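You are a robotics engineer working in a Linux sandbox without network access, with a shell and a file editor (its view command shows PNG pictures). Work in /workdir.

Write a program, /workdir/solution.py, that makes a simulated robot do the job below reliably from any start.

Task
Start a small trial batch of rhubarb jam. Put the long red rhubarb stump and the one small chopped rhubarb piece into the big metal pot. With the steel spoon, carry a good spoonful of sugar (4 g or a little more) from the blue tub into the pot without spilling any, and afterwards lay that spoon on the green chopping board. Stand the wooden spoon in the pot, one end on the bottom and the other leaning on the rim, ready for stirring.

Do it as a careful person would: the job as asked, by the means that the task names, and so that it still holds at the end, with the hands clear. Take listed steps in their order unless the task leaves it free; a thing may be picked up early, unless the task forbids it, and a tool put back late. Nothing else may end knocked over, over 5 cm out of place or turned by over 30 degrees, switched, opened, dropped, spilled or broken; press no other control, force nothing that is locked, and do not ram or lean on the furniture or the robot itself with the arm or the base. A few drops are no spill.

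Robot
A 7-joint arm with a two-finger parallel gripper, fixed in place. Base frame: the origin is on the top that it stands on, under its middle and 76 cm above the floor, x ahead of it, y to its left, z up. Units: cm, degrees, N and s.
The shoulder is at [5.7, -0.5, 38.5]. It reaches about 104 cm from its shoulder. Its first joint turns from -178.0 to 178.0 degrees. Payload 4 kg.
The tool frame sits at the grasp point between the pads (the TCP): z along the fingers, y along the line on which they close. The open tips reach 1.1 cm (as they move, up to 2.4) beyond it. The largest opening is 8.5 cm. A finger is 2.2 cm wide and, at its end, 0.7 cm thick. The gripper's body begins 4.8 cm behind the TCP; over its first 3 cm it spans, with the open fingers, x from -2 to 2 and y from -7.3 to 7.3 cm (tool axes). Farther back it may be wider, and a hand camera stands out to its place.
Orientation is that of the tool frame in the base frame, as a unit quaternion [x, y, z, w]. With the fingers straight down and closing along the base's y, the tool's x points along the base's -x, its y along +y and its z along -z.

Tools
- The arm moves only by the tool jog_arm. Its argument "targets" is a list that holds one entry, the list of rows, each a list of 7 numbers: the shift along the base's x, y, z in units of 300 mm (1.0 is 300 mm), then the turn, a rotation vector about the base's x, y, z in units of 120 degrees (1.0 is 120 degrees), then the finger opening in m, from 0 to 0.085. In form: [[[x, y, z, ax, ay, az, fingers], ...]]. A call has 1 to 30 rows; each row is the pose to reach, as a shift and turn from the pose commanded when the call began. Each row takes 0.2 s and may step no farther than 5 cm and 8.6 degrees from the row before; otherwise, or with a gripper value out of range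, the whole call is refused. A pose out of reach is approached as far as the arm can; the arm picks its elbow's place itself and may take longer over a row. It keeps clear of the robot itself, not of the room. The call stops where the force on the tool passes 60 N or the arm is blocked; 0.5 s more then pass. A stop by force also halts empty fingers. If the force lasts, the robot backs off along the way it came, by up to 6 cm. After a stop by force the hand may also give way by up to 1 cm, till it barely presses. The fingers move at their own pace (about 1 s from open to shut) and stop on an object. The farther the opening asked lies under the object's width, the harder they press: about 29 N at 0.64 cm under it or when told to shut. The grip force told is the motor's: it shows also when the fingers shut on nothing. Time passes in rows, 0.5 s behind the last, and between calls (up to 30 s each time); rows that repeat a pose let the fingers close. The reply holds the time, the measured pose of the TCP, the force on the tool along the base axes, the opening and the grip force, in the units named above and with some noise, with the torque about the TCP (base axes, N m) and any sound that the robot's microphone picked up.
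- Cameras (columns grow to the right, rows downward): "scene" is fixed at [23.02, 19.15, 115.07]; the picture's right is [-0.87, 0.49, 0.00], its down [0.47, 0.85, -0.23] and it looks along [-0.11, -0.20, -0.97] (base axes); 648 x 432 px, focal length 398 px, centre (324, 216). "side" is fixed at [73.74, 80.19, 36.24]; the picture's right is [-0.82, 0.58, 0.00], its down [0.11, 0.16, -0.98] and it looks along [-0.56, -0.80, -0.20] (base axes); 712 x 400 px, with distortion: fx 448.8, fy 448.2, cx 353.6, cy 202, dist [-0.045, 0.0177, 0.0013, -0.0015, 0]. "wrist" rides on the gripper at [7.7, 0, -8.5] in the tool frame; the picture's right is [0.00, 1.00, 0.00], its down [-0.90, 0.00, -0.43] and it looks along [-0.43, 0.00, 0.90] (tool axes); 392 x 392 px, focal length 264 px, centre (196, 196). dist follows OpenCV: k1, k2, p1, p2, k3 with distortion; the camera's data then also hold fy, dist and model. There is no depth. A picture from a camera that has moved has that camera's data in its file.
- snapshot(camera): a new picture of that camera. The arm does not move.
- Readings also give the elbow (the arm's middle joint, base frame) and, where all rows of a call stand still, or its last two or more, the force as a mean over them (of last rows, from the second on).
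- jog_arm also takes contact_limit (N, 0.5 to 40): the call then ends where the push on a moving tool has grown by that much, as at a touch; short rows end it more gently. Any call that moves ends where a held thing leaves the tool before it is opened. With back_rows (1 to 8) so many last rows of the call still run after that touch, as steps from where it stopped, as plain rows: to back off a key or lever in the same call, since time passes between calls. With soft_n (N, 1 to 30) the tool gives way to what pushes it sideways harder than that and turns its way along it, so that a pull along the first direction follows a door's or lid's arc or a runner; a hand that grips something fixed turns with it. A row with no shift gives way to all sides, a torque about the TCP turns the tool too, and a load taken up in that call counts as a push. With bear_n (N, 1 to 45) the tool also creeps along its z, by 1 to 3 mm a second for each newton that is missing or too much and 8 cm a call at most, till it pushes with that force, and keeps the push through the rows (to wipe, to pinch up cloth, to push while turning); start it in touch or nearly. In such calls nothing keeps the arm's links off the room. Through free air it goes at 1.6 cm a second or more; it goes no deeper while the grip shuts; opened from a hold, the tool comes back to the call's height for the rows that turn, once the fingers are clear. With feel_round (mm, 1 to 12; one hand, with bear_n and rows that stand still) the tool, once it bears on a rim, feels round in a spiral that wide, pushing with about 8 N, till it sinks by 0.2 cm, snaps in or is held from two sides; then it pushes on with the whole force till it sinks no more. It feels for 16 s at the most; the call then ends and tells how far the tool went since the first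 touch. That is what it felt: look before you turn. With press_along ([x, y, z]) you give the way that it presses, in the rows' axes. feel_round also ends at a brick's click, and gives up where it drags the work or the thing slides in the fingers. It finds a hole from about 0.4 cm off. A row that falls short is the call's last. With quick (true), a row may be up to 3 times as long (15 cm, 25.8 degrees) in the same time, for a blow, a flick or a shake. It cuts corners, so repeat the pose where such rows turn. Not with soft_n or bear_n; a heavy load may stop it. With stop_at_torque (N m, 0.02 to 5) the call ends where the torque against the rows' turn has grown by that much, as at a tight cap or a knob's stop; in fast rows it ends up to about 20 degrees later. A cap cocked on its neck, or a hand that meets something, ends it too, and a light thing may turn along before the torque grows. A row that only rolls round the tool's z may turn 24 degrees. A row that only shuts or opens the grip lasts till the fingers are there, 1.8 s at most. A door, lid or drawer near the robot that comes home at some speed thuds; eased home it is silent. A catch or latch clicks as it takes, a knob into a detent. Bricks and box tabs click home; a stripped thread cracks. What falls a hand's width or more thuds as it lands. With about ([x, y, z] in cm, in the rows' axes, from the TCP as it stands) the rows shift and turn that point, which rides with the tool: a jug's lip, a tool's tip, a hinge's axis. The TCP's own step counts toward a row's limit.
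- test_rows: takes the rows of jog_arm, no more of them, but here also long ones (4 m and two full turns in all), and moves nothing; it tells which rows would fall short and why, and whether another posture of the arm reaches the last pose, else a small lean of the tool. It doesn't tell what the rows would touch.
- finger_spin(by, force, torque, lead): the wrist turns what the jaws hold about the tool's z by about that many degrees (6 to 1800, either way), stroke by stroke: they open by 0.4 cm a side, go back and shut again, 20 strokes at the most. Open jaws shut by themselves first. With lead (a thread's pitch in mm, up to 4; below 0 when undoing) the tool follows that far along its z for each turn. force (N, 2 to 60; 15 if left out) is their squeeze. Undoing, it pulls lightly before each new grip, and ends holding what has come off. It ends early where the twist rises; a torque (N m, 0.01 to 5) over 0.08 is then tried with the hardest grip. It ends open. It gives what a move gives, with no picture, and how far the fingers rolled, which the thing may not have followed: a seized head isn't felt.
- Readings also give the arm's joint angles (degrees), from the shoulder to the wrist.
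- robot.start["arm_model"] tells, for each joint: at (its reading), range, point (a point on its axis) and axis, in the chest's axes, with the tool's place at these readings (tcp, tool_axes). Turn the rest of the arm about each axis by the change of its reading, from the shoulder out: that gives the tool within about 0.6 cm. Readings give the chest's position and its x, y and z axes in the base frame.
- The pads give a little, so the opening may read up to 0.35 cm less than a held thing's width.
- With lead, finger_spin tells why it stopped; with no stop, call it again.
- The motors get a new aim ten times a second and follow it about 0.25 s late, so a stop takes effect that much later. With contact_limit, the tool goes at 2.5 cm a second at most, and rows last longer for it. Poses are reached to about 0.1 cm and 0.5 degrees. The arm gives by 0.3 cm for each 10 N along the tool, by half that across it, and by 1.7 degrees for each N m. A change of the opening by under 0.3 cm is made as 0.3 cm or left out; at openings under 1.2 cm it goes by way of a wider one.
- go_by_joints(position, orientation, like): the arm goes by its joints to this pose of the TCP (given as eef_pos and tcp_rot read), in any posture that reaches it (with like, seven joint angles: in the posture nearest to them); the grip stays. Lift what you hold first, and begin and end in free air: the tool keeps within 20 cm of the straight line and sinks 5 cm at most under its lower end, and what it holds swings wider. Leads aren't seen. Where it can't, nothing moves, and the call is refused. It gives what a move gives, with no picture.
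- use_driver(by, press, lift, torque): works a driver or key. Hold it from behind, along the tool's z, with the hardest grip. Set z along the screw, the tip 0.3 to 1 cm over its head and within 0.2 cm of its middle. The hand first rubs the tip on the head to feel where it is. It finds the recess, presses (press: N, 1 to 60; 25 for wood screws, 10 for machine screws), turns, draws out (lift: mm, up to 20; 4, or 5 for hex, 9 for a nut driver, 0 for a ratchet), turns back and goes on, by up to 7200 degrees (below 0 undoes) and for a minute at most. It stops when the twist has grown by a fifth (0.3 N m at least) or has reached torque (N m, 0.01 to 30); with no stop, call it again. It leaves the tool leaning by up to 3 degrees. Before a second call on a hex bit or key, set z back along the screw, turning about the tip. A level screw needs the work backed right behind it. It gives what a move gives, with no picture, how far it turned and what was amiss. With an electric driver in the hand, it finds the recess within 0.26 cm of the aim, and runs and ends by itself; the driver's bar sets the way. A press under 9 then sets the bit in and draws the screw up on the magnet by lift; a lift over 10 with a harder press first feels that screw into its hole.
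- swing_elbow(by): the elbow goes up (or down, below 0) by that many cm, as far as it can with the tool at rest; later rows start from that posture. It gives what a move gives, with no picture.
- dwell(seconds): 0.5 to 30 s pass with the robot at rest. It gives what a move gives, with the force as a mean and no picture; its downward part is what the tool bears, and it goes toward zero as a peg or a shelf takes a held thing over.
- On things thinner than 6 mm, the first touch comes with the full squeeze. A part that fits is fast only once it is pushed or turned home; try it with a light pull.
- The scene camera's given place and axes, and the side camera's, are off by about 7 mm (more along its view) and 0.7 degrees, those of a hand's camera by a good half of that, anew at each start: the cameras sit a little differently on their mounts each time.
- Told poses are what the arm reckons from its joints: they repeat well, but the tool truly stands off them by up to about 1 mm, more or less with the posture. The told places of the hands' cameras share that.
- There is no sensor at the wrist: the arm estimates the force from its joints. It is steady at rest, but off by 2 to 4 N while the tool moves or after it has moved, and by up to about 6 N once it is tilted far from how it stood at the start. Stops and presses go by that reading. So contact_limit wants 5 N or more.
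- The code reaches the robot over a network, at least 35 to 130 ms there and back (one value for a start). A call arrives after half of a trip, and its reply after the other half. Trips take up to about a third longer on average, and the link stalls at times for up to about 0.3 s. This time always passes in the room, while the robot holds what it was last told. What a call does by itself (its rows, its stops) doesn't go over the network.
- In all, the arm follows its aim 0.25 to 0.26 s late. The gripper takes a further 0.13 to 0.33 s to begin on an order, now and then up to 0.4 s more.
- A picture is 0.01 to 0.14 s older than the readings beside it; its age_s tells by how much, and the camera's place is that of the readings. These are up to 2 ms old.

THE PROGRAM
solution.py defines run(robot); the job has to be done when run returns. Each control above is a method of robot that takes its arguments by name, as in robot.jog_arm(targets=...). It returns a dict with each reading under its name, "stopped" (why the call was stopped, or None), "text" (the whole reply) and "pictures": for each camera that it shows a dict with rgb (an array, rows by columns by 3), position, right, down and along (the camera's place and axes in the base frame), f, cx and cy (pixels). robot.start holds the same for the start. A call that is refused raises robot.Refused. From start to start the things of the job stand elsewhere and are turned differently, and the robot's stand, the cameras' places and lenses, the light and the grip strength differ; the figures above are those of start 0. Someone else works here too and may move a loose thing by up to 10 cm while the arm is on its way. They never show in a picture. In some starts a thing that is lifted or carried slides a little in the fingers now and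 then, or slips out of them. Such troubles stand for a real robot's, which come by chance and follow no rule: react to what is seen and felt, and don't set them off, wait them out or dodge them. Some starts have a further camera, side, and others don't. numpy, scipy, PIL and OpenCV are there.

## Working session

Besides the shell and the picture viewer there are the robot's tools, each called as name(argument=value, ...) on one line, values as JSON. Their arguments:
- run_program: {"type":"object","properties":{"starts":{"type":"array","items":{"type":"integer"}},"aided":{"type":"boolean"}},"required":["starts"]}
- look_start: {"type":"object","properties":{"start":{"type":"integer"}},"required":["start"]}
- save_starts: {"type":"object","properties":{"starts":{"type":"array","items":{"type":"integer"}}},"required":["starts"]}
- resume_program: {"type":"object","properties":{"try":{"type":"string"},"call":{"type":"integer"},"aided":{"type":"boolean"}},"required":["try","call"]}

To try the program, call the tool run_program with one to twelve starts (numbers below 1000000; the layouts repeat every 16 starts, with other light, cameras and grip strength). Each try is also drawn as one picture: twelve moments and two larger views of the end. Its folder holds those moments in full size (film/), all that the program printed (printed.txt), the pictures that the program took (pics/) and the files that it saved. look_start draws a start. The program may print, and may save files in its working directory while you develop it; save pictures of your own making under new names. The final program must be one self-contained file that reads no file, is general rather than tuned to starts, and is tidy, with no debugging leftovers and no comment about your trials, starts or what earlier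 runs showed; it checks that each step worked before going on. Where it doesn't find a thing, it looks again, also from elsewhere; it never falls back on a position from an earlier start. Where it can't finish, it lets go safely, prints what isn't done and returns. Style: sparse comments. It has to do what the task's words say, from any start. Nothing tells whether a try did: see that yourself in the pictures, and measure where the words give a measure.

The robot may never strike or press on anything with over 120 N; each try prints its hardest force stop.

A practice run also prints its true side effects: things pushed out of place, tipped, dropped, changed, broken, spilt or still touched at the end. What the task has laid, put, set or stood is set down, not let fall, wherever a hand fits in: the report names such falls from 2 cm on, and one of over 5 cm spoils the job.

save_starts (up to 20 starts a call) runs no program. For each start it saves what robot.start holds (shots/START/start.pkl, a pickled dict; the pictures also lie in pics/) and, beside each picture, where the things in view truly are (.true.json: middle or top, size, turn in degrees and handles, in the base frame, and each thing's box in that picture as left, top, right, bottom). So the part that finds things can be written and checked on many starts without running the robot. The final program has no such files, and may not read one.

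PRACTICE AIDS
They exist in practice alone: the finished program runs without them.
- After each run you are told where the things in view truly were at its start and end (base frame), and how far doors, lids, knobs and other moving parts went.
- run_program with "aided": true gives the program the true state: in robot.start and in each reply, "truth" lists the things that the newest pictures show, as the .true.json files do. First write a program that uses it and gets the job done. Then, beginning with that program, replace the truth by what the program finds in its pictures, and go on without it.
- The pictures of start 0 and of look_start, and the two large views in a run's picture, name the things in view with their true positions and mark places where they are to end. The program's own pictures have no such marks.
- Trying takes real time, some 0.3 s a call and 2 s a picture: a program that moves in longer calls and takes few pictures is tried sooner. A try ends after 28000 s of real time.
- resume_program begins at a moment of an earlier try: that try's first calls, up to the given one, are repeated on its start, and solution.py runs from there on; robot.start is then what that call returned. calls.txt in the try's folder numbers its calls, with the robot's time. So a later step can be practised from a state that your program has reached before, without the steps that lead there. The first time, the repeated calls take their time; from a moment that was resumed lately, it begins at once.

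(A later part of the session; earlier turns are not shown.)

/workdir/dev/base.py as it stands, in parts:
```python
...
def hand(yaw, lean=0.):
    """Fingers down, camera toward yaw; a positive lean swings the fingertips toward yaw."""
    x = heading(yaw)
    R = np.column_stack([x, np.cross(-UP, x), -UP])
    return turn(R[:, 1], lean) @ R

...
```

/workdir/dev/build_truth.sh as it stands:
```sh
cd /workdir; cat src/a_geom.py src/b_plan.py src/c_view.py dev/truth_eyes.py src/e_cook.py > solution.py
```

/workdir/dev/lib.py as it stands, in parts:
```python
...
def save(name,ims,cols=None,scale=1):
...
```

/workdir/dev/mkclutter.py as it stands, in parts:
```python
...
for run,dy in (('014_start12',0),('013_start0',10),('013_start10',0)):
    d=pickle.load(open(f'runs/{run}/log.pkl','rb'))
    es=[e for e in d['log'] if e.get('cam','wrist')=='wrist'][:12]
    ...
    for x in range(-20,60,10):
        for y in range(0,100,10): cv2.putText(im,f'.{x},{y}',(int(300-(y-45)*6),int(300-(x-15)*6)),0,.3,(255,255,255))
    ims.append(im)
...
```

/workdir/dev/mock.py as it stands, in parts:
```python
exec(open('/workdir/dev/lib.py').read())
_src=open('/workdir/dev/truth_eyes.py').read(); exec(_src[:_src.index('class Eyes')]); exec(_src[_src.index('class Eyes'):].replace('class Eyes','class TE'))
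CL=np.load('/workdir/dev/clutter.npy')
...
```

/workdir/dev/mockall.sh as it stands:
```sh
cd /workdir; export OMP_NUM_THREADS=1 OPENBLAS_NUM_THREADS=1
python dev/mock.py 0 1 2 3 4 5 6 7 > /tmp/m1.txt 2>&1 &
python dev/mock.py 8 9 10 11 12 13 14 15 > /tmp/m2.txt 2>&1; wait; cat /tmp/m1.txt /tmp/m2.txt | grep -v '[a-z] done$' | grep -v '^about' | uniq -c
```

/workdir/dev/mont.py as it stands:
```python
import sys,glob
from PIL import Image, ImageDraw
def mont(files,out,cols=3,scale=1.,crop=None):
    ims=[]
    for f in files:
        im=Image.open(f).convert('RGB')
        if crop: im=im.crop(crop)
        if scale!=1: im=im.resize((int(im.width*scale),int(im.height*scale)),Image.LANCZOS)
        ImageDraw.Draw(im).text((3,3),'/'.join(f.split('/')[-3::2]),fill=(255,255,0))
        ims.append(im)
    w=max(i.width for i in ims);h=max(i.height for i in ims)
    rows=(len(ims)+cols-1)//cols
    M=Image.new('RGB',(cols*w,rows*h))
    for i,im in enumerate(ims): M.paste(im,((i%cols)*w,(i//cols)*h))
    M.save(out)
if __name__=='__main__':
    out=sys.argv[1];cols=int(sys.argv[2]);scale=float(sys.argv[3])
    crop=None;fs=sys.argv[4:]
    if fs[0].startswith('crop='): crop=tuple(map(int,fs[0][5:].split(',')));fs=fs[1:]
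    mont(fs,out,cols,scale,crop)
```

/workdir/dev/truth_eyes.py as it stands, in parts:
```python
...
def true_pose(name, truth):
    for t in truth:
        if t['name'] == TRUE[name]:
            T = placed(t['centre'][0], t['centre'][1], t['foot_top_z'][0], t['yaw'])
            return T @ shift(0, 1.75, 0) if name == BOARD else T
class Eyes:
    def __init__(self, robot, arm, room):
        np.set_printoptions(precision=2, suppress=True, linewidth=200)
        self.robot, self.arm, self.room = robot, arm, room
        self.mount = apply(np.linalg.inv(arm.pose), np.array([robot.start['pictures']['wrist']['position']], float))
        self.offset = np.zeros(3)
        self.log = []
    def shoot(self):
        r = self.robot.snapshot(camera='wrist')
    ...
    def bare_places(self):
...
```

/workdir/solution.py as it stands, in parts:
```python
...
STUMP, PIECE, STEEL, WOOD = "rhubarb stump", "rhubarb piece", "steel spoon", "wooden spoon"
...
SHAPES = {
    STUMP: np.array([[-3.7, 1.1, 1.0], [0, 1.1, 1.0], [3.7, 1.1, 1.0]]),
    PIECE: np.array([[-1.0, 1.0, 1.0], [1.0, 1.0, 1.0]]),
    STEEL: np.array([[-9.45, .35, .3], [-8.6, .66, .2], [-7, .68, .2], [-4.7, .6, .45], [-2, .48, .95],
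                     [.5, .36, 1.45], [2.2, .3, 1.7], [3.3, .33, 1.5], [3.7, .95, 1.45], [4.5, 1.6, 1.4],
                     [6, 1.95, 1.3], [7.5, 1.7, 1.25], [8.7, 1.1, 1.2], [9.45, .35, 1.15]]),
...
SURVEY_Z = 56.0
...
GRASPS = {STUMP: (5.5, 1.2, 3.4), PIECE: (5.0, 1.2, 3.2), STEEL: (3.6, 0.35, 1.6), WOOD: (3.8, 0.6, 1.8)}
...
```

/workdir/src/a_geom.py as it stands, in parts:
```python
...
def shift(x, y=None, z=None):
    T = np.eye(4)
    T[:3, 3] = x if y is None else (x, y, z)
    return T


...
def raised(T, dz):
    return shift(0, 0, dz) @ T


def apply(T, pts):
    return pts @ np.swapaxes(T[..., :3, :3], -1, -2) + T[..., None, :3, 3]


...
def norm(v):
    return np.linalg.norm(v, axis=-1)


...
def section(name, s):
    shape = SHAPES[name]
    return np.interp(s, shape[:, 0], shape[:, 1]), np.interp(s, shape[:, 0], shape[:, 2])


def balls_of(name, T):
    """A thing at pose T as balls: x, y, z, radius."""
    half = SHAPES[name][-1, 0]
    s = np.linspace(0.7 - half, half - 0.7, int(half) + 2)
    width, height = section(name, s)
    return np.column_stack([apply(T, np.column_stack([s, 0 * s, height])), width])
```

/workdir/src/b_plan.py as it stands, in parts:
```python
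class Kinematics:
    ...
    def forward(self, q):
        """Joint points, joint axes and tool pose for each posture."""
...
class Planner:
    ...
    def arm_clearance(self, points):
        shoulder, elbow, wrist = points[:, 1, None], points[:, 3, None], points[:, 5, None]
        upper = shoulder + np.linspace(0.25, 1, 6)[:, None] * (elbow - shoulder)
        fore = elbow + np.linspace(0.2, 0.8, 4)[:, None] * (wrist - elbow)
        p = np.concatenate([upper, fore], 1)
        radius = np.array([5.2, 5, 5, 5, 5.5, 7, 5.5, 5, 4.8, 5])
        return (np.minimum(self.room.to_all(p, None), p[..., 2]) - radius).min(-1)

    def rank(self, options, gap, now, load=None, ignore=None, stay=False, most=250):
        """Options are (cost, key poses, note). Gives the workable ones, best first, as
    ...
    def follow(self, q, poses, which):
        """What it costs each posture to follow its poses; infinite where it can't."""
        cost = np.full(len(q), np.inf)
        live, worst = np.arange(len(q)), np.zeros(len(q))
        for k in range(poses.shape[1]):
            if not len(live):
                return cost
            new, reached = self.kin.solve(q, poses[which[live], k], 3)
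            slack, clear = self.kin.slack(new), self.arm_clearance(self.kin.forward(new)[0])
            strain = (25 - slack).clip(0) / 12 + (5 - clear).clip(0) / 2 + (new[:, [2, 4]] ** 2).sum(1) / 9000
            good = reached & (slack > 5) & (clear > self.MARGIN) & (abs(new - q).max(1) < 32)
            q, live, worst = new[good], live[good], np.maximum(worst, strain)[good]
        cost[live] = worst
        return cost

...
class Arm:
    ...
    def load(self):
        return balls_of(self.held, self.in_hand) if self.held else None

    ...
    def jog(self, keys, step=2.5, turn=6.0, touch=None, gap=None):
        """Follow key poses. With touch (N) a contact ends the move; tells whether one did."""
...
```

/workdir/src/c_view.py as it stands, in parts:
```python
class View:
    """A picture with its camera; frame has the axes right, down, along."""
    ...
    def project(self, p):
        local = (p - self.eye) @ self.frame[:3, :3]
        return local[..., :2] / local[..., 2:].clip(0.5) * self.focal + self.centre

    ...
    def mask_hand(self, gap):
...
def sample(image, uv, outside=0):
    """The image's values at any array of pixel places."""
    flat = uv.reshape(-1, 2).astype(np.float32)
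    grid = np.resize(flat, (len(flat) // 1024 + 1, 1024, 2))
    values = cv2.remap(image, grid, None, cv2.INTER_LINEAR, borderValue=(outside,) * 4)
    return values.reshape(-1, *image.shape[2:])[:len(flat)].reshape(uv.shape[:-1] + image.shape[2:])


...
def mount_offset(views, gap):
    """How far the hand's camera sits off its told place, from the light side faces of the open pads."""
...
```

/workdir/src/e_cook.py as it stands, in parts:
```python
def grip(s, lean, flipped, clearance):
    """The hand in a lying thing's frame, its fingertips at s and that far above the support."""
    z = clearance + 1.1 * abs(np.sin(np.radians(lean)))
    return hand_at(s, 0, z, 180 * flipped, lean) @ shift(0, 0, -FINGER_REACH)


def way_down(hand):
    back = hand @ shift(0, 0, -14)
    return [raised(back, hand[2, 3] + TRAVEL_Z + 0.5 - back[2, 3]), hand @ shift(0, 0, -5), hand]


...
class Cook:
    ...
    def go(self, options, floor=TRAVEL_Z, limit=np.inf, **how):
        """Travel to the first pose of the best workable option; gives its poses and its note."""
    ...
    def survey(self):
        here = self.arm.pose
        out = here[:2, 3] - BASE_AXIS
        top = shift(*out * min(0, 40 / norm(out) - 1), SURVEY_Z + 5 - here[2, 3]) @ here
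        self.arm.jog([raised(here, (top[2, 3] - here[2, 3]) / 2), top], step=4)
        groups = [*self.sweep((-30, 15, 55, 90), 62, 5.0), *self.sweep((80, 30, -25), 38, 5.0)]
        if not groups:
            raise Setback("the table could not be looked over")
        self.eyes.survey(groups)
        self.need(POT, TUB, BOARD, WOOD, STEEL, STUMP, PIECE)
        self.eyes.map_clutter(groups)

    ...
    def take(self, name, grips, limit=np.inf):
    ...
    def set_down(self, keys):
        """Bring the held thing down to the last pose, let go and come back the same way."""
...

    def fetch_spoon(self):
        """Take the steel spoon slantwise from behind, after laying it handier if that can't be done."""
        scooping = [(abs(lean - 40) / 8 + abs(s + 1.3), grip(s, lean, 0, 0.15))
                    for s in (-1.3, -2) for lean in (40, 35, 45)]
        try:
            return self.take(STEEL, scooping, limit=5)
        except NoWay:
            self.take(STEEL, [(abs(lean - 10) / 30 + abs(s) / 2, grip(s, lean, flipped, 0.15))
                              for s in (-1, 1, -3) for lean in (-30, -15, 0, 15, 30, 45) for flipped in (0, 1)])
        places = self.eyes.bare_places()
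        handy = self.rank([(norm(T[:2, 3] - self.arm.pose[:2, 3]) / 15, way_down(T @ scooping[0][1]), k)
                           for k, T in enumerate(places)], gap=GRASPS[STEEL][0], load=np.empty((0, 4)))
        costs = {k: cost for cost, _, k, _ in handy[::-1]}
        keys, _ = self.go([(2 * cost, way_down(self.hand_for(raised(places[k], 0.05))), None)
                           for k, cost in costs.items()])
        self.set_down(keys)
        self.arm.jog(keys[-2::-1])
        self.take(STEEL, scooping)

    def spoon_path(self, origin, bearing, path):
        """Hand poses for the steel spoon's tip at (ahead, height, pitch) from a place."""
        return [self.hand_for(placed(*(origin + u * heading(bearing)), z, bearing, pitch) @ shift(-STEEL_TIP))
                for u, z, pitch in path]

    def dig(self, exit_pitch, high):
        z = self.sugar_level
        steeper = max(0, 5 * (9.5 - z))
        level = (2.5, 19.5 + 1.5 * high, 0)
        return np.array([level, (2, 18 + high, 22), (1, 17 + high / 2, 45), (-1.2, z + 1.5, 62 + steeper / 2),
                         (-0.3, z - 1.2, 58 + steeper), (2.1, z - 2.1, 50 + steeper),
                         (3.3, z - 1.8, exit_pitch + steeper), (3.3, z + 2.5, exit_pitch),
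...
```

```bash
cd /workdir; python - <<'E'
s=open('src/e_cook.py').read()
s=s.replace('''        top = shift(*out * min(0, 40 / norm(out) - 1), SURVEY_Z + 5 - here[2, 3]) @ here
''','''        top = shift(*out * min(0, 46 / norm(out) - 1), SURVEY_Z + 4 - here[2, 3]) @ here
        top[:3, :3] = Rot.from_rotvec([out[1], -out[0], 0] / norm(out) * 12, degrees=True).as_matrix() @ top[:3, :3]
''')
a=s.index("    def fetch_spoon"); b=s.index("    def spoon_path")
s=s[:a]+'''    def fetch_spoon(self):
        """Take the steel spoon slantwise from behind, after laying it handier if that can't be done."""
        scooping = [(abs(lean - 40) / 8 + abs(s + 1.3), grip(s, lean, 0, 0.15))
                    for s in (-1.3, -2) for lean in (40, 35, 45)]
        try:
            self.take(STEEL, scooping, limit=5)
        except NoWay:
            self.relay_spoon(scooping[0][1])
            self.take(STEEL, scooping)

    def relay_spoon(self, wanted):
        spoon, opening, places = self.things[STEEL], GRASPS[STEEL][0], self.eyes.bare_places()
        handy = self.rank([(norm(T[:2, 3] - spoon[:2, 3]) / 15, way_down(T @ wanted), k)
                           for k, T in enumerate(places)], gap=opening, ignore=STEEL)
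        costs = {k: cost for cost, _, k, _ in handy[::-1]}

        def laying(hold):
            return [(cost, way_down(raised(places[k], 0.05) @ hold), None) for k, cost in costs.items()]

        grips = []
        for lean, flipped in itertools.product((-30, -15, 0, 15, 30, 45), (0, 1)):
            hold = grip(-1, lean, flipped, 0.15)
            for cost, *_ in self.rank(laying(hold), opening, balls_of(STEEL, np.linalg.inv(hold)), ignore=STEEL)[:1]:
                grips += [(cost + abs(s) / 2, grip(s, lean, flipped, 0.15)) for s in (-1, 1, -3)]
        self.take(STEEL, grips)
        keys, _ = self.go(laying(np.linalg.inv(self.arm.in_hand)), gap=opening)
        self.set_down(keys)
        self.arm.jog(keys[-2::-1])

'''+s[b:]
open('src/e_cook.py','w').write(s)
s=open('src/b_plan.py').read()
s=s.replace('''            slack, clear = self.kin.slack(new), self.arm_clearance(self.kin.forward(new)[0])
            strain = (25 - slack).clip(0) / 12 + (5 - clear).clip(0) / 2 + (new[:, [2, 4]] ** 2).sum(1) / 9000
''','''            points = self.kin.forward(new)[0]
            slack, clear = self.kin.slack(new), self.arm_clearance(points)
            behind = (-12 - points[:, 3, 0]).clip(0) / 3
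            strain = (25 - slack).clip(0) / 12 + (5 - clear).clip(0) / 2 + (new[:, [2, 4]] ** 2).sum(1) / 9000 + behind
''')
open('src/b_plan.py','w').write(s)
E
sh dev/mockall.sh | paste - - 
```

```text
      1 == start 0 [-4.  26.6] -90	      1 calls 117 sim s 315 cpu 9.1 worst clearance (1.0, 113) slack (12, 15, [7.0, 14.0, -30.0, 48.0, 30.0, 105.0, 44.0])
      1 == start 1 [ 5.4 27.1] 72	      1 calls 118 sim s 314 cpu 5.2 worst clearance (1.4, 39) slack (5, 113, [-32.0, 36.0, -33.0, 89.0, 3.0, 112.0, 160.0])
      1 == start 2 [ 5.  32.2] -132	      1 calls 117 sim s 319 cpu 4.8 worst clearance (1.4, 56) slack (9, 16, [3.0, 13.0, -29.0, 39.0, 6.0, 108.0, -16.0])
      1 == start 3 [ 6.2 27.6] -83	      1 calls 117 sim s 331 cpu 5.1 worst clearance (1.4, 54) slack (14, 25, [26.0, -23.0, 4.0, 86.0, 26.0, 103.0, -54.0])
      1 == start 4 [22.9  1.4] -175	      1 calls 97 sim s 278 cpu 3.8 worst clearance (1.5, 85) slack (9, 92, [7.0, 61.0, -45.0, 42.0, -11.0, 108.0, 108.0])
      1 == start 5 [10.9 34.5] 80	      1 calls 117 sim s 319 cpu 4.7 worst clearance (1.4, 55) slack (12, 15, [7.0, 14.0, -30.0, 49.0, 30.0, 105.0, 44.0])
      1 == start 6 [13.7 27.6] -90	      1 calls 121 sim s 336 cpu 6.3 worst clearance (1.4, 58) slack (7, 0, [113.0, -32.0, 70.0, 68.0, 42.0, 110.0, 155.0])
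      1 == start 7 [-4.9 36.8] -160	      1 calls 116 sim s 316 cpu 5.2 worst clearance (1.4, 54) slack (14, 25, [26.0, -23.0, 4.0, 86.0, 26.0, 103.0, -54.0])
      1 == start 8 [ 1.6 35.3] 106	      1 calls 116 sim s 320 cpu 4.9 worst clearance (1.4, 54) slack (14, 25, [26.0, -23.0, 4.0, 86.0, 26.0, 103.0, -54.0])
      1 == start 9 [ 1.9 38.2] -11	      1 calls 119 sim s 333 cpu 5.3 worst clearance (1.4, 54) slack (14, 25, [26.0, -23.0, 4.0, 86.0, 26.0, 103.0, -54.0])
      1 == start 10 [ 6.2 27.3] 128	      1 calls 119 sim s 312 cpu 5.1 worst clearance (1.4, 39) slack (5, 114, [-32.0, 36.0, -33.0, 88.0, 3.0, 112.0, 160.0])
      1 == start 11 [ 5.3 28.3] -37	      1 calls 105 sim s 293 cpu 3.6 worst clearance (1.4, 54) slack (8, 64, [72.0, 65.0, -86.0, 93.0, 49.0, 109.0, 149.0])
      1 == start 12 [ 9.1 33.7] 163	      1 calls 103 sim s 275 cpu 2.8 worst clearance (1.4, 39) slack (5, 98, [-32.0, 36.0, -33.0, 88.0, 3.0, 112.0, 160.0])
      1 == start 13 [ 7.7 35.7] -128	      1 calls 116 sim s 313 cpu 4.5 worst clearance (1.4, 39) slack (5, 111, [-32.0, 36.0, -33.0, 88.0, 3.0, 112.0, 160.0])
      1 == start 14 [ 5.  39.7] 176	      1 calls 116 sim s 315 cpu 4.2 worst clearance (1.4, 54) slack (14, 25, [26.0, -23.0, 4.0, 86.0, 26.0, 103.0, -54.0])
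      1 == start 15 [ 4.  31.1] -33	      1 calls 117 sim s 317 cpu 5.3 worst clearance (1.0, 113) slack (9, 15, [3.0, 13.0, -29.0, 39.0, 6.0, 108.0, -16.0])
```

```bash
cd /workdir; sh dev/build_truth.sh; python -c "import solution"
```

```text
(no output)
```

run_program(starts=[12,1,4], aided=true)

```text
start 12: the program ran to its end; ended at 196 s after 112 calls; force stops 0; side effects: none; picture: runs/015_start12/film.png
truly, at the start (base frame, cm): rhubarb stump middle [40.0, 28.3, 1.7], turned -76.0 degrees; stock pot middle [33.0, -4.0, 8.0], turned -45.0 degrees; rhubarb piece middle [32.2, 34.3, 1.6], turned -55.0 degrees; spoon middle [9.1, 33.7, 0.9], turned 163.0 degrees; sugar tub middle [18.0, -20.0, 7.3], turned -90.0 degrees; chopping board middle [32.6, 37.9, 0.4], turned -89.0 degrees; wooden spoon middle [32.0, 18.0, 0.8], turned 0.0 degrees; pot top [33.0, -4.0, 0.5], turned -45.0 degrees
truly, at the end (base frame, cm): rhubarb stump middle [40.0, 28.3, 1.7], turned -76.0 degrees; stock pot middle [33.0, -4.0, 8.0], turned -45.0 degrees; rhubarb piece middle [32.0, -1.3, 1.3], turned -140.0 degrees; spoon middle [38.3, 39.2, 1.7], turned 121.0 degrees; sugar tub middle [18.0, -20.0, 7.3], turned -90.0 degrees; chopping board middle [32.6, 37.9, 0.4], turned -89.0 degrees; wooden spoon middle [32.0, 18.0, 0.8], turned 0.0 degrees; pot top [33.0, -4.0, 0.5], turned -45.0 degrees; rhubarb stalk middle [29.8, 63.7, 20.2], turned -89.0 degrees; rhubarb stalk middle [23.9, 63.9, 14.2], turned -85.0 degrees; rhubarb stalk middle [20.4, 65.2, 19.9], turned -140.0 degrees; rhubarb stalk middle [27.3, 68.6, 14.1], turned -122.0 degrees; rhubarb stalk middle [32.3, 71.1, 20.7], turned -71.0 degrees; rhubarb stalk middle [31.3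, 72.0, 24.1], turned -28.0 degrees; rhubarb stalk middle [22.1, 67.8, 26.8], turned -81.0 degrees; rhubarb stalk middle [18.9, 66.8, 12.6], turned -161.0 degrees
truly, parts that move: shutter button slides from 0 (shut) to 2 (open) mm: -0 at the start, -0 to -0 on the way, -0 at the end
offset [ 0.1   0.45 -0.32] clutter 4769
looking over the table done
setback: no clear way for the arm
setback: no clear way for the arm
setback: no clear way for the arm
setback: no clear way for the arm
setback: no clear way for the arm
setback: no clear way for the arm
the rhubarb stump into the pot NOT done
  find rhubarb piece [0. 0.] at [32.19 34.3  21.88] [  52.3   29.7   -0.2  105.2    0.    45.  -107.5]
  find rhubarb piece [0. 0.] at [32.19 34.28  8.45] [  52.6   45.5    0.4  109.8   -1.    24.6 -106.4]
  hold rhubarb piece 1.84 [32.21 34.32 18.99] [([32.3, 34.3, 19.6], -55.0, 0, [18.9, 20.4])]
  find pot [0. 0.] at [31.97 -1.21 33.13] [   2.6   -1.     5.6  122.6    0.    58.6 -137.3]
  find rhubarb piece [0.17 0.1 ] at [31.95 -1.16 33.12] [   2.9   -0.8    5.8  122.4    0.    59.  -137.1]
the rhubarb piece into the pot done
  find sugar tub [0. 0.] at [ 21.7  -16.74  24.11] [ -15.1   16.2    1.9  133.6   29.1   49.6 -146.1]
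  level 4661 [ 9.92 10.18 10.46]
  find steel spoon [0. 0.] at [19.25 30.59 21.2 ] [ 17.4  38.5 -32.3 114.5 -15.2  49.2 128.1]
  find steel spoon [0. 0.] at [14.4  32.07  6.84] [ 25.5  59.2 -29.4 119.9 -14.8  22.7 131.9]
  hold steel spoon 0.92 [ 9.1  33.73 19.48] [([9.1, 33.7, 20.4], 163.0, 1, [19.5, 21.3])]
  find sugar tub [0. 0.] at [  6.31 -23.15  26.6 ] [-120.4   20.4    1.5  125.3  -26.5   64.1  155. ]
  hold steel spoon 0.88 [  8.87 -22.47  23.86] [([8.4, -22.5, 24.5], 15.0, 4, [23.1, 25.9])]
about 6.0 g of sugar on the spoon
  find pot [0. 0.] at [ 26.13 -13.92  22.63] [-105.5   33.1  -46.8  131.   -11.7   41.1  125.3]
the sugar into the pot done
  hold steel spoon 0.76 [ 27.68 -11.77  19.91] [([26.7, -13.1, 20.2], 55.0, 4, [18.7, 21.6])]
  find chopping board [0. 0.] at [42.73 31.77 22.07] [  2.   44.2 -28.4  96.3 -20.5  49.2 111.1]
  find steel spoon [1.84 0.33] at [42.79 31.76 22.11] [  1.7  44.5 -29.   95.9 -19.7  49.5 110.8]
the steel spoon onto the board done
setback: no clear way for the arm
setback: no clear way for the arm
setback: no clear way for the arm
setback: no clear way for the arm
setback: no clear way for the arm
setback: no clear way for the arm
the wooden spoon into the pot NOT done

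start 1: the program ran to its end; ended at 271 s after 148 calls; force stops 0; side effects: none; picture: runs/015_start1/film.png
truly, at the start (base frame, cm): rhubarb stump middle [40.0, 28.3, 1.7], turned -76.0 degrees; stock pot middle [33.0, -4.0, 8.0], turned -45.0 degrees; rhubarb piece middle [32.2, 34.3, 1.6], turned -55.0 degrees; spoon middle [5.4, 27.1, 0.9], turned 72.0 degrees; sugar tub middle [18.0, -20.0, 7.3], turned -90.0 degrees; chopping board middle [32.6, 37.9, 0.4], turned -89.0 degrees; wooden spoon middle [32.0, 18.0, 0.8], turned 0.0 degrees; pot top [33.0, -4.0, 0.5], turned -45.0 degrees
truly, at the end (base frame, cm): rhubarb stump middle [31.5, -0.8, 1.4], turned -120.0 degrees; stock pot middle [33.0, -4.0, 8.0], turned -45.0 degrees; rhubarb piece middle [33.3, -7.4, 1.3], turned 40.0 degrees; spoon middle [37.2, 41.0, 1.7], turned 106.0 degrees; sugar tub middle [18.0, -20.0, 7.3], turned -90.0 degrees; chopping board middle [32.6, 37.9, 0.4], turned -89.0 degrees; wooden spoon middle [32.0, 18.0, 0.8], turned 0.0 degrees; pot top [33.0, -4.0, 0.5], turned -45.0 degrees; rhubarb stalk middle [29.8, 63.7, 20.2], turned -89.0 degrees; rhubarb stalk middle [23.9, 63.9, 14.2], turned -85.0 degrees; rhubarb stalk middle [20.4, 65.2, 19.9], turned -140.0 degrees; rhubarb stalk middle [27.3, 68.6, 14.1], turned -122.0 degrees; rhubarb stalk middle [32.3, 71.1, 20.7], turned -71.0 degrees; rhubarb stalk middle [22.0, 67.8, 26.8], turned -81.0 degrees; rhubarb stalk middle [31.3, 72.0, 24.1], turned -28.0 degrees; wrist strap middle [18.1, 60.3, 0.2]
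truly, parts that move: shutter button slides from 0 (shut) to 2 (open) mm: -0 at the start, -0 to -0 on the way, -0 at the end; bucket handle turns from 0 (shut) to 251 (open) degrees: -0 at the start, -0 to -0 on the way, -0 at the end
  1.4  108.    -2.4   25.6 -113.6]
  hold rhubarb stump 2.92 [40.   28.29 19.09] [([39.9, 28.3, 19.9], -77.0, 0, [19.1, 20.8])]
  find pot [0. 0.] at [31.61 -0.95 33.1 ] [   2.2   -1.4    4.4  123.     0.2   58.7 -117.9]
  find rhubarb stump [0.11 0.19] at [31.63 -0.78 33.02] [  -1.1   -1.2    0.6  123.     0.4   58.5 -118.5]
the rhubarb stump into the pot done
  find rhubarb piece [0. 0.] at [32.13 34.27 21.89] [  52.7   29.8    0.5  105.    -0.4   45.4 -107.1]
  find rhubarb piece [0. 0.] at [32.25 34.29  8.44] [  53.4   45.5    1.2  109.8   -1.6   24.6 -106.2]
  hold rhubarb piece 1.84 [32.2  34.36 19.04] [([32.2, 34.4, 19.8], -55.0, 0, [19.0, 20.6])]
  find pot [0. 0.] at [33.14 -7.52 32.99] [-11.6   2.    3.9 119.9   0.2  58.3  55.3]
  find rhubarb piece [0.09 0.37] at [33.14 -7.46 33.07] [-15.4   2.   -0.7 119.7   1.   58.4  54.2]
the rhubarb piece into the pot done
  find sugar tub [0. 0.] at [ 21.68 -16.92  24.05] [ -14.3   16.1    2.9  134.    29.5   48.9 -146.2]
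  level 4748 [10.3  10.54 10.77]
  find steel spoon [0. 0.] at [ 6.98 32.13 21.14] [ 59.8  33.9 -35.8 111.5  16.7  55.7 -32.6]
  find steel spoon [0. 0.] at [ 6.31 29.8   7.52] [ 68.5  49.  -24.1 119.9  27.5  31.7 -41. ]
  hold steel spoon 0.68 [ 5.41 36.13 19.5 ] [([5.4, 36.1, 20.4], 72.0, 1, [19.5, 21.4])]
  find steel spoon [0.05 0.2 ] at [18.36 38.09 21.16] [  8.4  52.2 -55.4 112.    1.5  38.3  96.6]
  find steel spoon [0. 0.] at [13.3  41.    6.46] [ 21.6  69.9 -44.2 113.9   8.6  16.3  96.8]
  hold steel spoon 0.92 [ 8.08 43.94 19.57] [([8.1, 44.0, 20.4], 150.0, 0, [19.5, 21.3])]
  find sugar tub [0. 0.] at [  7.33 -26.12  26.4 ] [-114.    28.9   -0.5  114.   -23.    72.2  157.5]
  hold steel spoon 0.92 [  9.76 -24.71  23.8 ] [([9.8, -24.7, 24.7], 30.0, 1, [23.7, 25.6])]
about 6.0 g of sugar on the spoon
  find pot [0. 0.] at [ 26.13 -12.83  22.46] [-101.8   36.2  -42.6  128.7  -13.    45.8  131.2]
the sugar into the pot done
  hold steel spoon 0.92 [ 27.52 -10.42  19.79] [([27.5, -10.4, 20.6], 60.0, 2, [19.6, 21.7])]
  find chopping board [0. 0.] at [40.62 29.76 21.94] [ -6.2  40.9 -31.4 110.8 -34.   36.2 115.7]
  find steel spoon [0.03 0.03] at [40.55 29.79 21.89] [ -6.   40.8 -31.1 111.  -34.4  36.1 116. ]
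the steel spoon onto the board done
setback: no clear way for the arm
setback: no clear way for the arm
setback: no clear way for the arm
setback: no clear way for the arm
setback: no clear way for the arm
setback: no clear way for the arm
the wooden spoon into the pot NOT done

start 4: the program ran to its end; ended at 270 s after 146 calls; force stops 0; side effects: none; picture: runs/015_start4/film.png
truly, at the start (base frame, cm): rhubarb stump middle [16.7, 40.0, 1.7], turned 14.0 degrees; stock pot middle [49.0, 33.0, 8.0], turned 45.0 degrees; rhubarb piece middle [10.7, 32.2, 1.6], turned 35.0 degrees; spoon middle [22.9, 1.4, 0.9], turned -175.0 degrees; sugar tub middle [65.0, 18.0, 7.3], turned 0.0 degrees; chopping board middle [7.1, 32.6, 0.4], turned 1.0 degrees; wooden spoon middle [27.0, 32.0, 0.8], turned 90.0 degrees; pot top [49.0, 33.0, 0.5], turned 45.0 degrees
truly, at the end (base frame, cm): rhubarb stump middle [46.4, 31.5, 1.4], turned -40.0 degrees; stock pot middle [49.0, 33.0, 8.0], turned 45.0 degrees; rhubarb piece middle [47.1, 35.3, 1.3], turned -120.0 degrees; spoon middle [7.2, 34.3, 1.7], turned 166.0 degrees; sugar tub middle [65.0, 18.0, 7.3], turned 0.0 degrees; chopping board middle [7.1, 32.6, 0.4], turned 1.0 degrees; wooden spoon middle [47.1, 34.7, 9.8], turned -45.0 degrees; pot top [49.0, 33.0, 0.5], turned 45.0 degrees
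0.] at [16.67 40.04 21.86] [ 50.6  33.2 -35.4 107.5  25.7  47.4 -85.5]
  find rhubarb stump [0. 0.] at [16.67 39.96  8.41] [ 60.1  47.2 -21.5 112.7  36.3  26.9 -94.4]
  hold rhubarb stump 2.91 [16.68 39.98 19.13] [([16.6, 39.9, 20.0], 14.0, 2, [19.1, 20.9])]
  find pot [0. 0.] at [46.47 31.43 33.06] [ 37.7  30.9   0.2  78.7  -0.2  70.3 -77.4]
  find rhubarb stump [0.11 0.13] at [46.43 31.41 33.22] [ 38.5  30.7   1.3  78.7  -0.6  70.5 -77.1]
the rhubarb stump into the pot done
  find rhubarb piece [0. 0.] at [10.66 32.16 21.86] [ 46.5  26.9 -46.2 123.3  29.5  41.3 -77.3]
  find rhubarb piece [0. 0.] at [10.76 32.21  8.46] [ 67.6  42.8 -19.  129.1  53.1  16.3 -99.1]
  hold rhubarb piece 1.83 [10.65 32.16 19.06] [([10.7, 32.1, 19.8], 35.0, 0, [19.0, 20.6])]
  find pot [0. 0.] at [47.07 35.22 33.15] [  57.    36.6   30.3   72.4  -17.8   75.9 -147.1]
  find rhubarb piece [0.1  0.32] at [46.95 35.25 33.16] [  58.    36.2   31.4   73.5  -18.3   74.8 -146.7]
the rhubarb piece into the pot done
  find sugar tub [0. 0.] at [62.55 22.21 23.91] [ 46.6  51.5  25.2  66.9   8.6  65.1 -94. ]
  level 881 [10.26 10.55 10.97]
  find steel spoon [0. 0.] at [34.67  2.38 21.19] [  35.4   52.8   52.    99.   -25.    86.9 -146.9]
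  find steel spoon [0. 0.] at [28.84  1.97  6.48] [  33.5   66.8   43.   109.8  -37.1   65.6 -140.1]
  hold steel spoon 0.93 [26.85  1.4  19.62] [([26.9, 1.4, 20.5], -175.0, 0, [19.6, 21.4])]
  find sugar tub [0. 0.] at [58.87 28.68 26.48] [  57.5   55.7   24.7   60.4   19.9   76.3 -107.7]
  hold steel spoon 0.93 [60.3  26.21 23.84] [([60.3, 26.2, 24.7], -60.0, 0, [23.8, 25.7])]
about 6.0 g of sugar on the spoon
  find pot [0. 0.] at [41.18 42.66 22.51] [  76.6   61.6   25.    54.7   11.9   88.2 -122.6]
the sugar into the pot done
  hold steel spoon 0.93 [42.66 40.22 19.84] [([42.7, 40.1, 20.7], -61.0, 1, [19.7, 21.7])]
  find chopping board [0. 0.] at [18.56 31.43 22.  ] [ 16.7  42.  -34.  110.9 -15.6  54.3 129.7]
  find steel spoon [0.11 0.22] at [18.59 31.48 22.06] [ 17.1  41.7 -33.2 110.8 -16.2  54.6 130.3]
the steel spoon onto the board done
  find wooden spoon [0. 0.] at [26.98 29.02 20.97] [  55.1   23.7    1.6  119.2   -1.1   37.2 -142.5]
  find wooden spoon [0. 0.] at [26.98 28.93  7.37] [  54.7   43.5    1.2  123.8   -3.8   13.  -140.3]
  hold wooden spoon 1.2 [27.03 36.04 20.27] [([27.1, 36.0, 21.0], 90.0, 1, [20.1, 21.9])]
  find pot [0. 0.] at [47.03 35.02 39.23] [ -2.1  56.1 -49.   57.7 -13.4  90.2 101. ]
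the wooden spoon into the pot done
```

View /workdir/runs/015_start4/film.png

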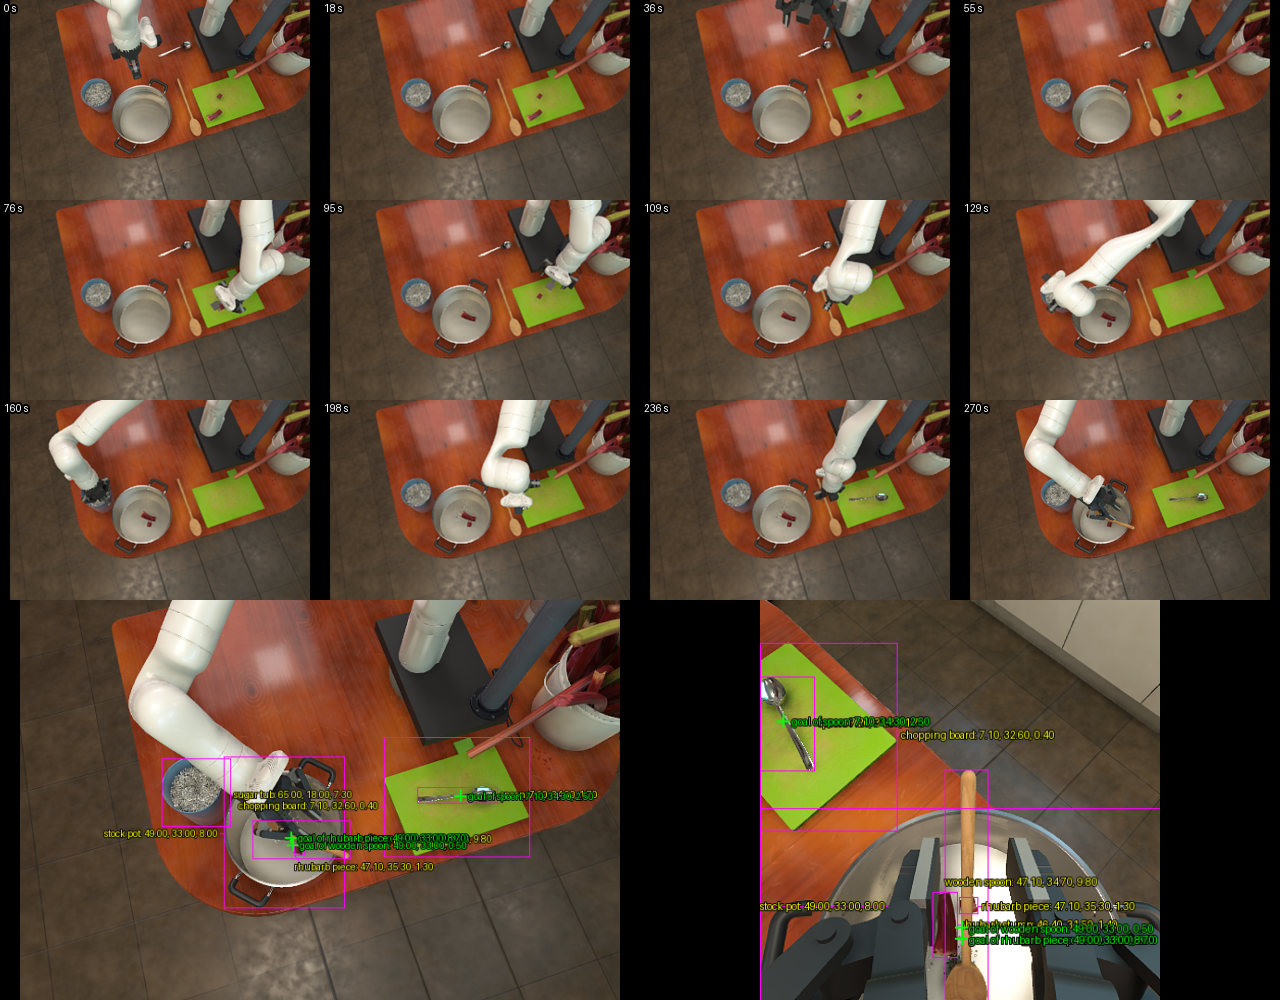

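```bash
cd /workdir; cat > dev/t15.py <<'E'
exec(open('dev/lib.py').read())
ims=[]
for run in sys.argv[1:]:
    d=pickle.load(open(f'runs/{run}/log.pkl','rb')); c=d['clutter']
    im=np.zeros((640,640,3))
    for x,y,z in c[np.argsort(c[:,2])]:
        cv2.circle(im,(int(320-(y-30)*5),int(320-(x-20)*5)),3,cv2.applyColorMap(np.array([[min(255,z*4.3)]],np.uint8),cv2.COLORMAP_JET)[0,0,::-1].tolist(),-1)
    for x in range(-40,80,10):
        for y in range(-30,100,10): cv2.putText(im,f'.{x},{y}',(int(320-(y-30)*5),int(320-(x-20)*5)),0,.3,(255,255,255))
    ims.append(im)
save('a',ims,3)
E
python dev/t15.py 015_start12 015_start1 015_start4
```

```text
(no output)
```

View /workdir/pics/a.png

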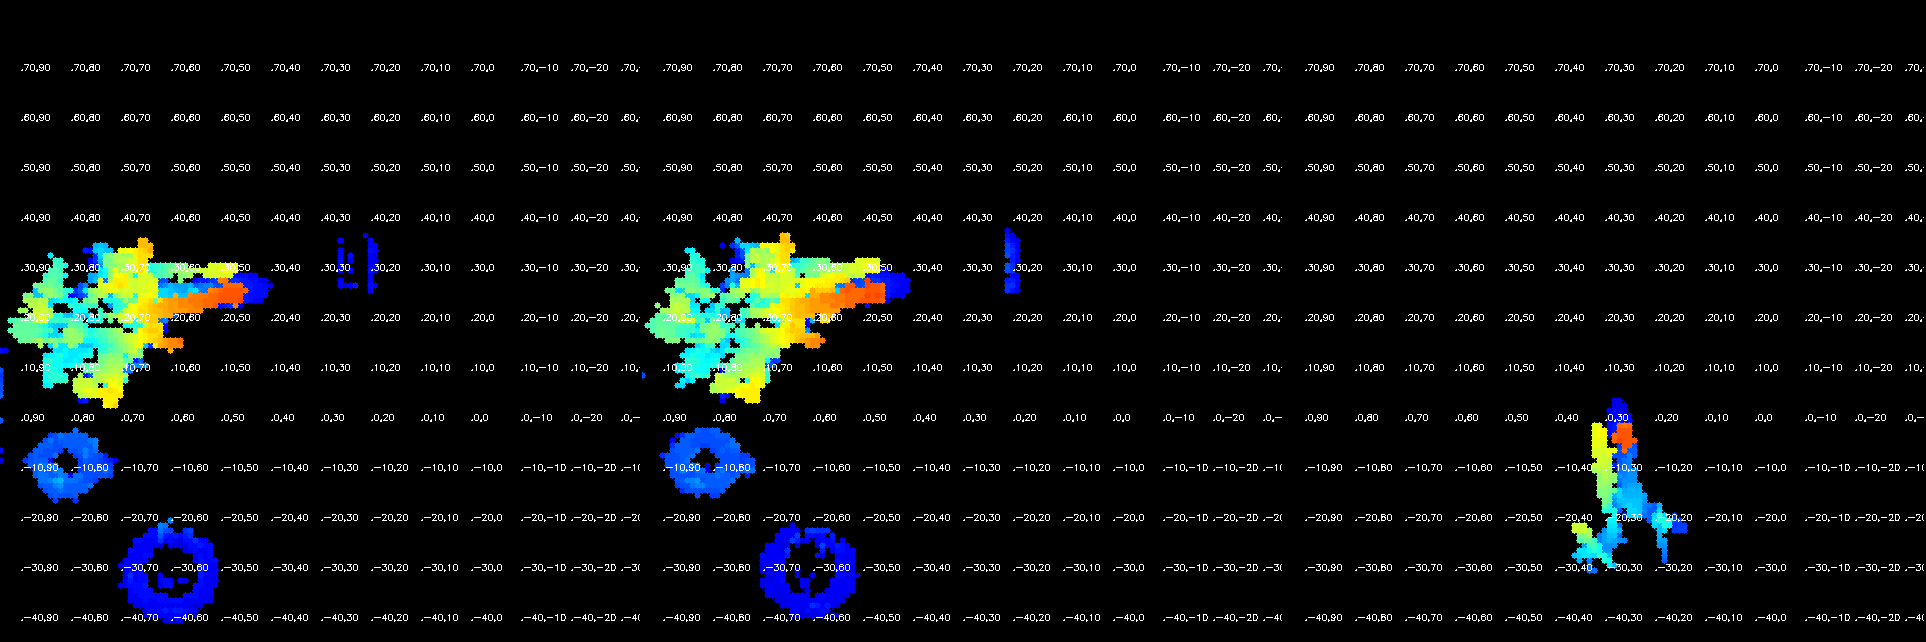

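```bash
cd /workdir; cat > dev/t16.py <<'E'
exec(open('dev/lib.py').read())
run=sys.argv[1]
d=pickle.load(open(f'runs/{run}/log.pkl','rb'))
ims=[]
for k,e in enumerate(d['log']):
    if k<21 and k%3!=1: continue
    im=e['view']['rgb'].copy(); u=e['use'][-1] if e['use'] else ('',)
    cv2.putText(im,f"{k} {u[0]} {u[1] if len(u)>1 else ''}",(3,14),0,.5,(255,255,0)); ims.append(im)
save('a',ims,7,.72)
E
python dev/t16.py 015_start4
```

```text
(no output)
```

View /workdir/pics/a.png

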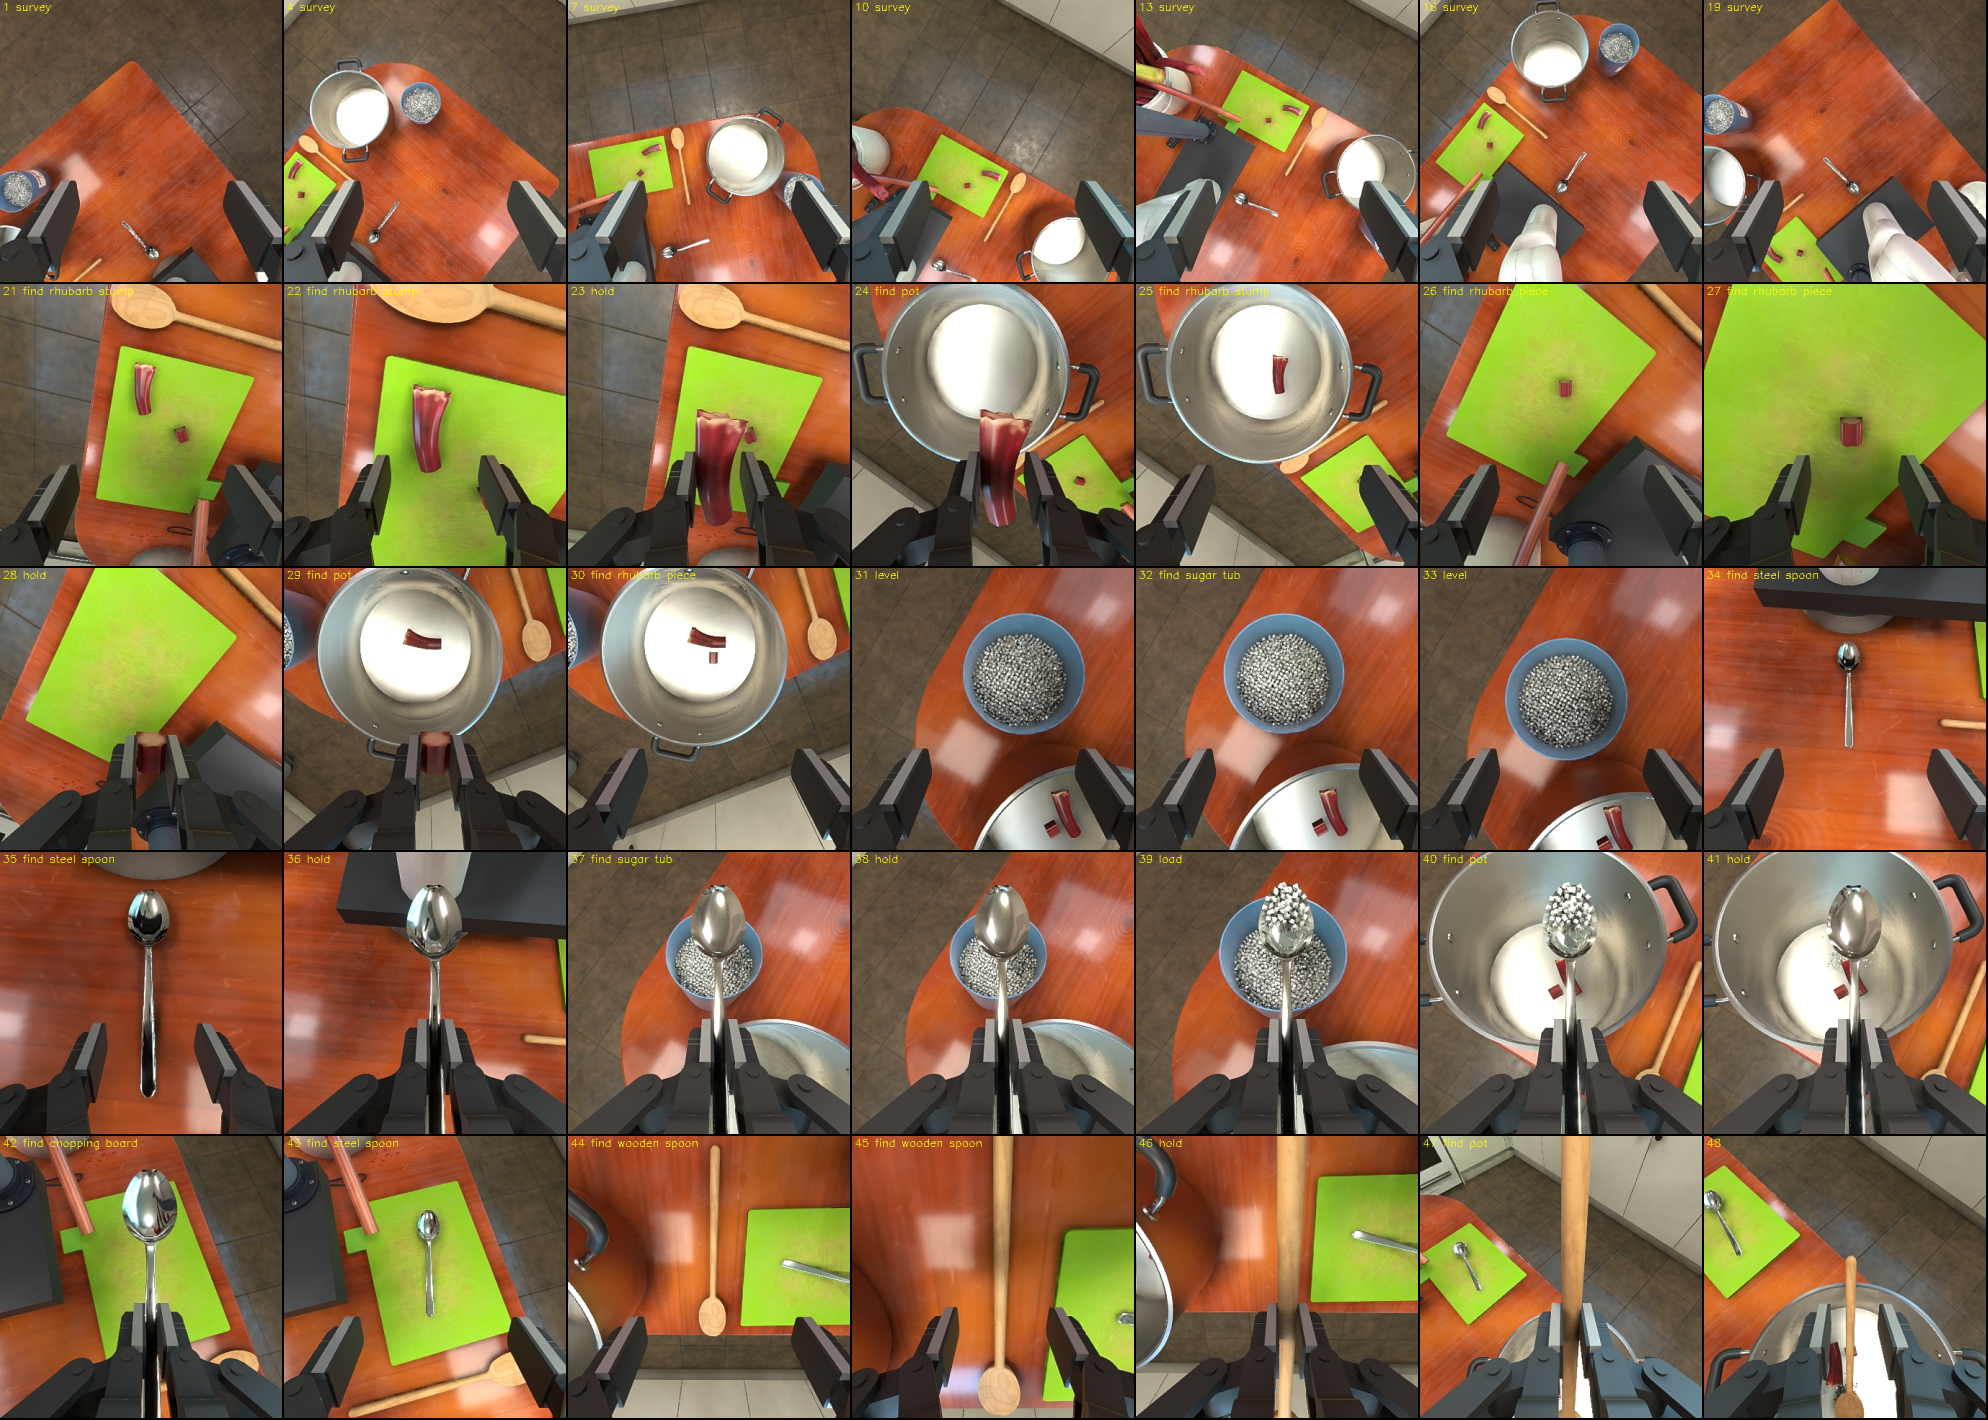

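```bash
cd /workdir; cat >> dev/lib.py <<'E'
_src=open('/workdir/dev/truth_eyes.py').read(); exec(_src[:_src.index('class Eyes')])
def load_run(run,off=None):
    d=pickle.load(open(f'/workdir/runs/{run}/log.pkl','rb'))
    vs=[View(e['view'],e['pose']) for e in d['log']]
    sv=[v for v,e in zip(vs,d['log']) if ('survey',) in e['use']]
    d['off']=mount_offset(sv,8.53)[0] if off is None else off
    for v,e in zip(vs,d['log']):
        v.frame[:3,3]+=v.hand[:3,:3]@d['off']; v.mask_hand(e['gap']); v.e=e
    d['views']=vs; d['survey']=sv
    return d
E
cat > dev/t17.py <<'E'
exec(open('dev/lib.py').read())
rows={}
for run in ('015_start12','015_start1','015_start4'):
    d=load_run(run)
    for name,L,W,h,res in ((STUMP,5,3,1.0,.03),(PIECE,2,2,1.0,.03),(STEEL,10.5,2.6,1.2,.03),(WOOD,16,3.2,.8,.045)):
        vs=[v for v in d['views'] if any(u[0]=='find' and u[1]==name and u[2] is not None for u in v.e['use'])][:2]
        for v in vs:
            T=true_pose(name,v.e['truth'])
            x,y=np.meshgrid(np.arange(-L,L,res),np.arange(W,-W,-res))
            z=section(name,x)[1]
            im=sample(v.rgb,v.project(apply(T,np.dstack([x,y,z]).reshape(-1,3)).reshape(*x.shape,3)))
            for s in np.linspace(SHAPES[name][0,0],SHAPES[name][-1,0],50):
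                w=section(name,s)[0]
                for k in (-1,1): im[int((W-k*w)/res),int((s+L)/res)]=(0,255,255)
            rows.setdefault(name,[]).append(im)
save('a',rows[STEEL]+rows[WOOD],2); save('b',rows[STUMP]+rows[PIECE],5)
E
python dev/t17.py; python dev/mont.py pics/m.png 1 1 pics/a.png pics/b.png
```

```text
(no output)
```

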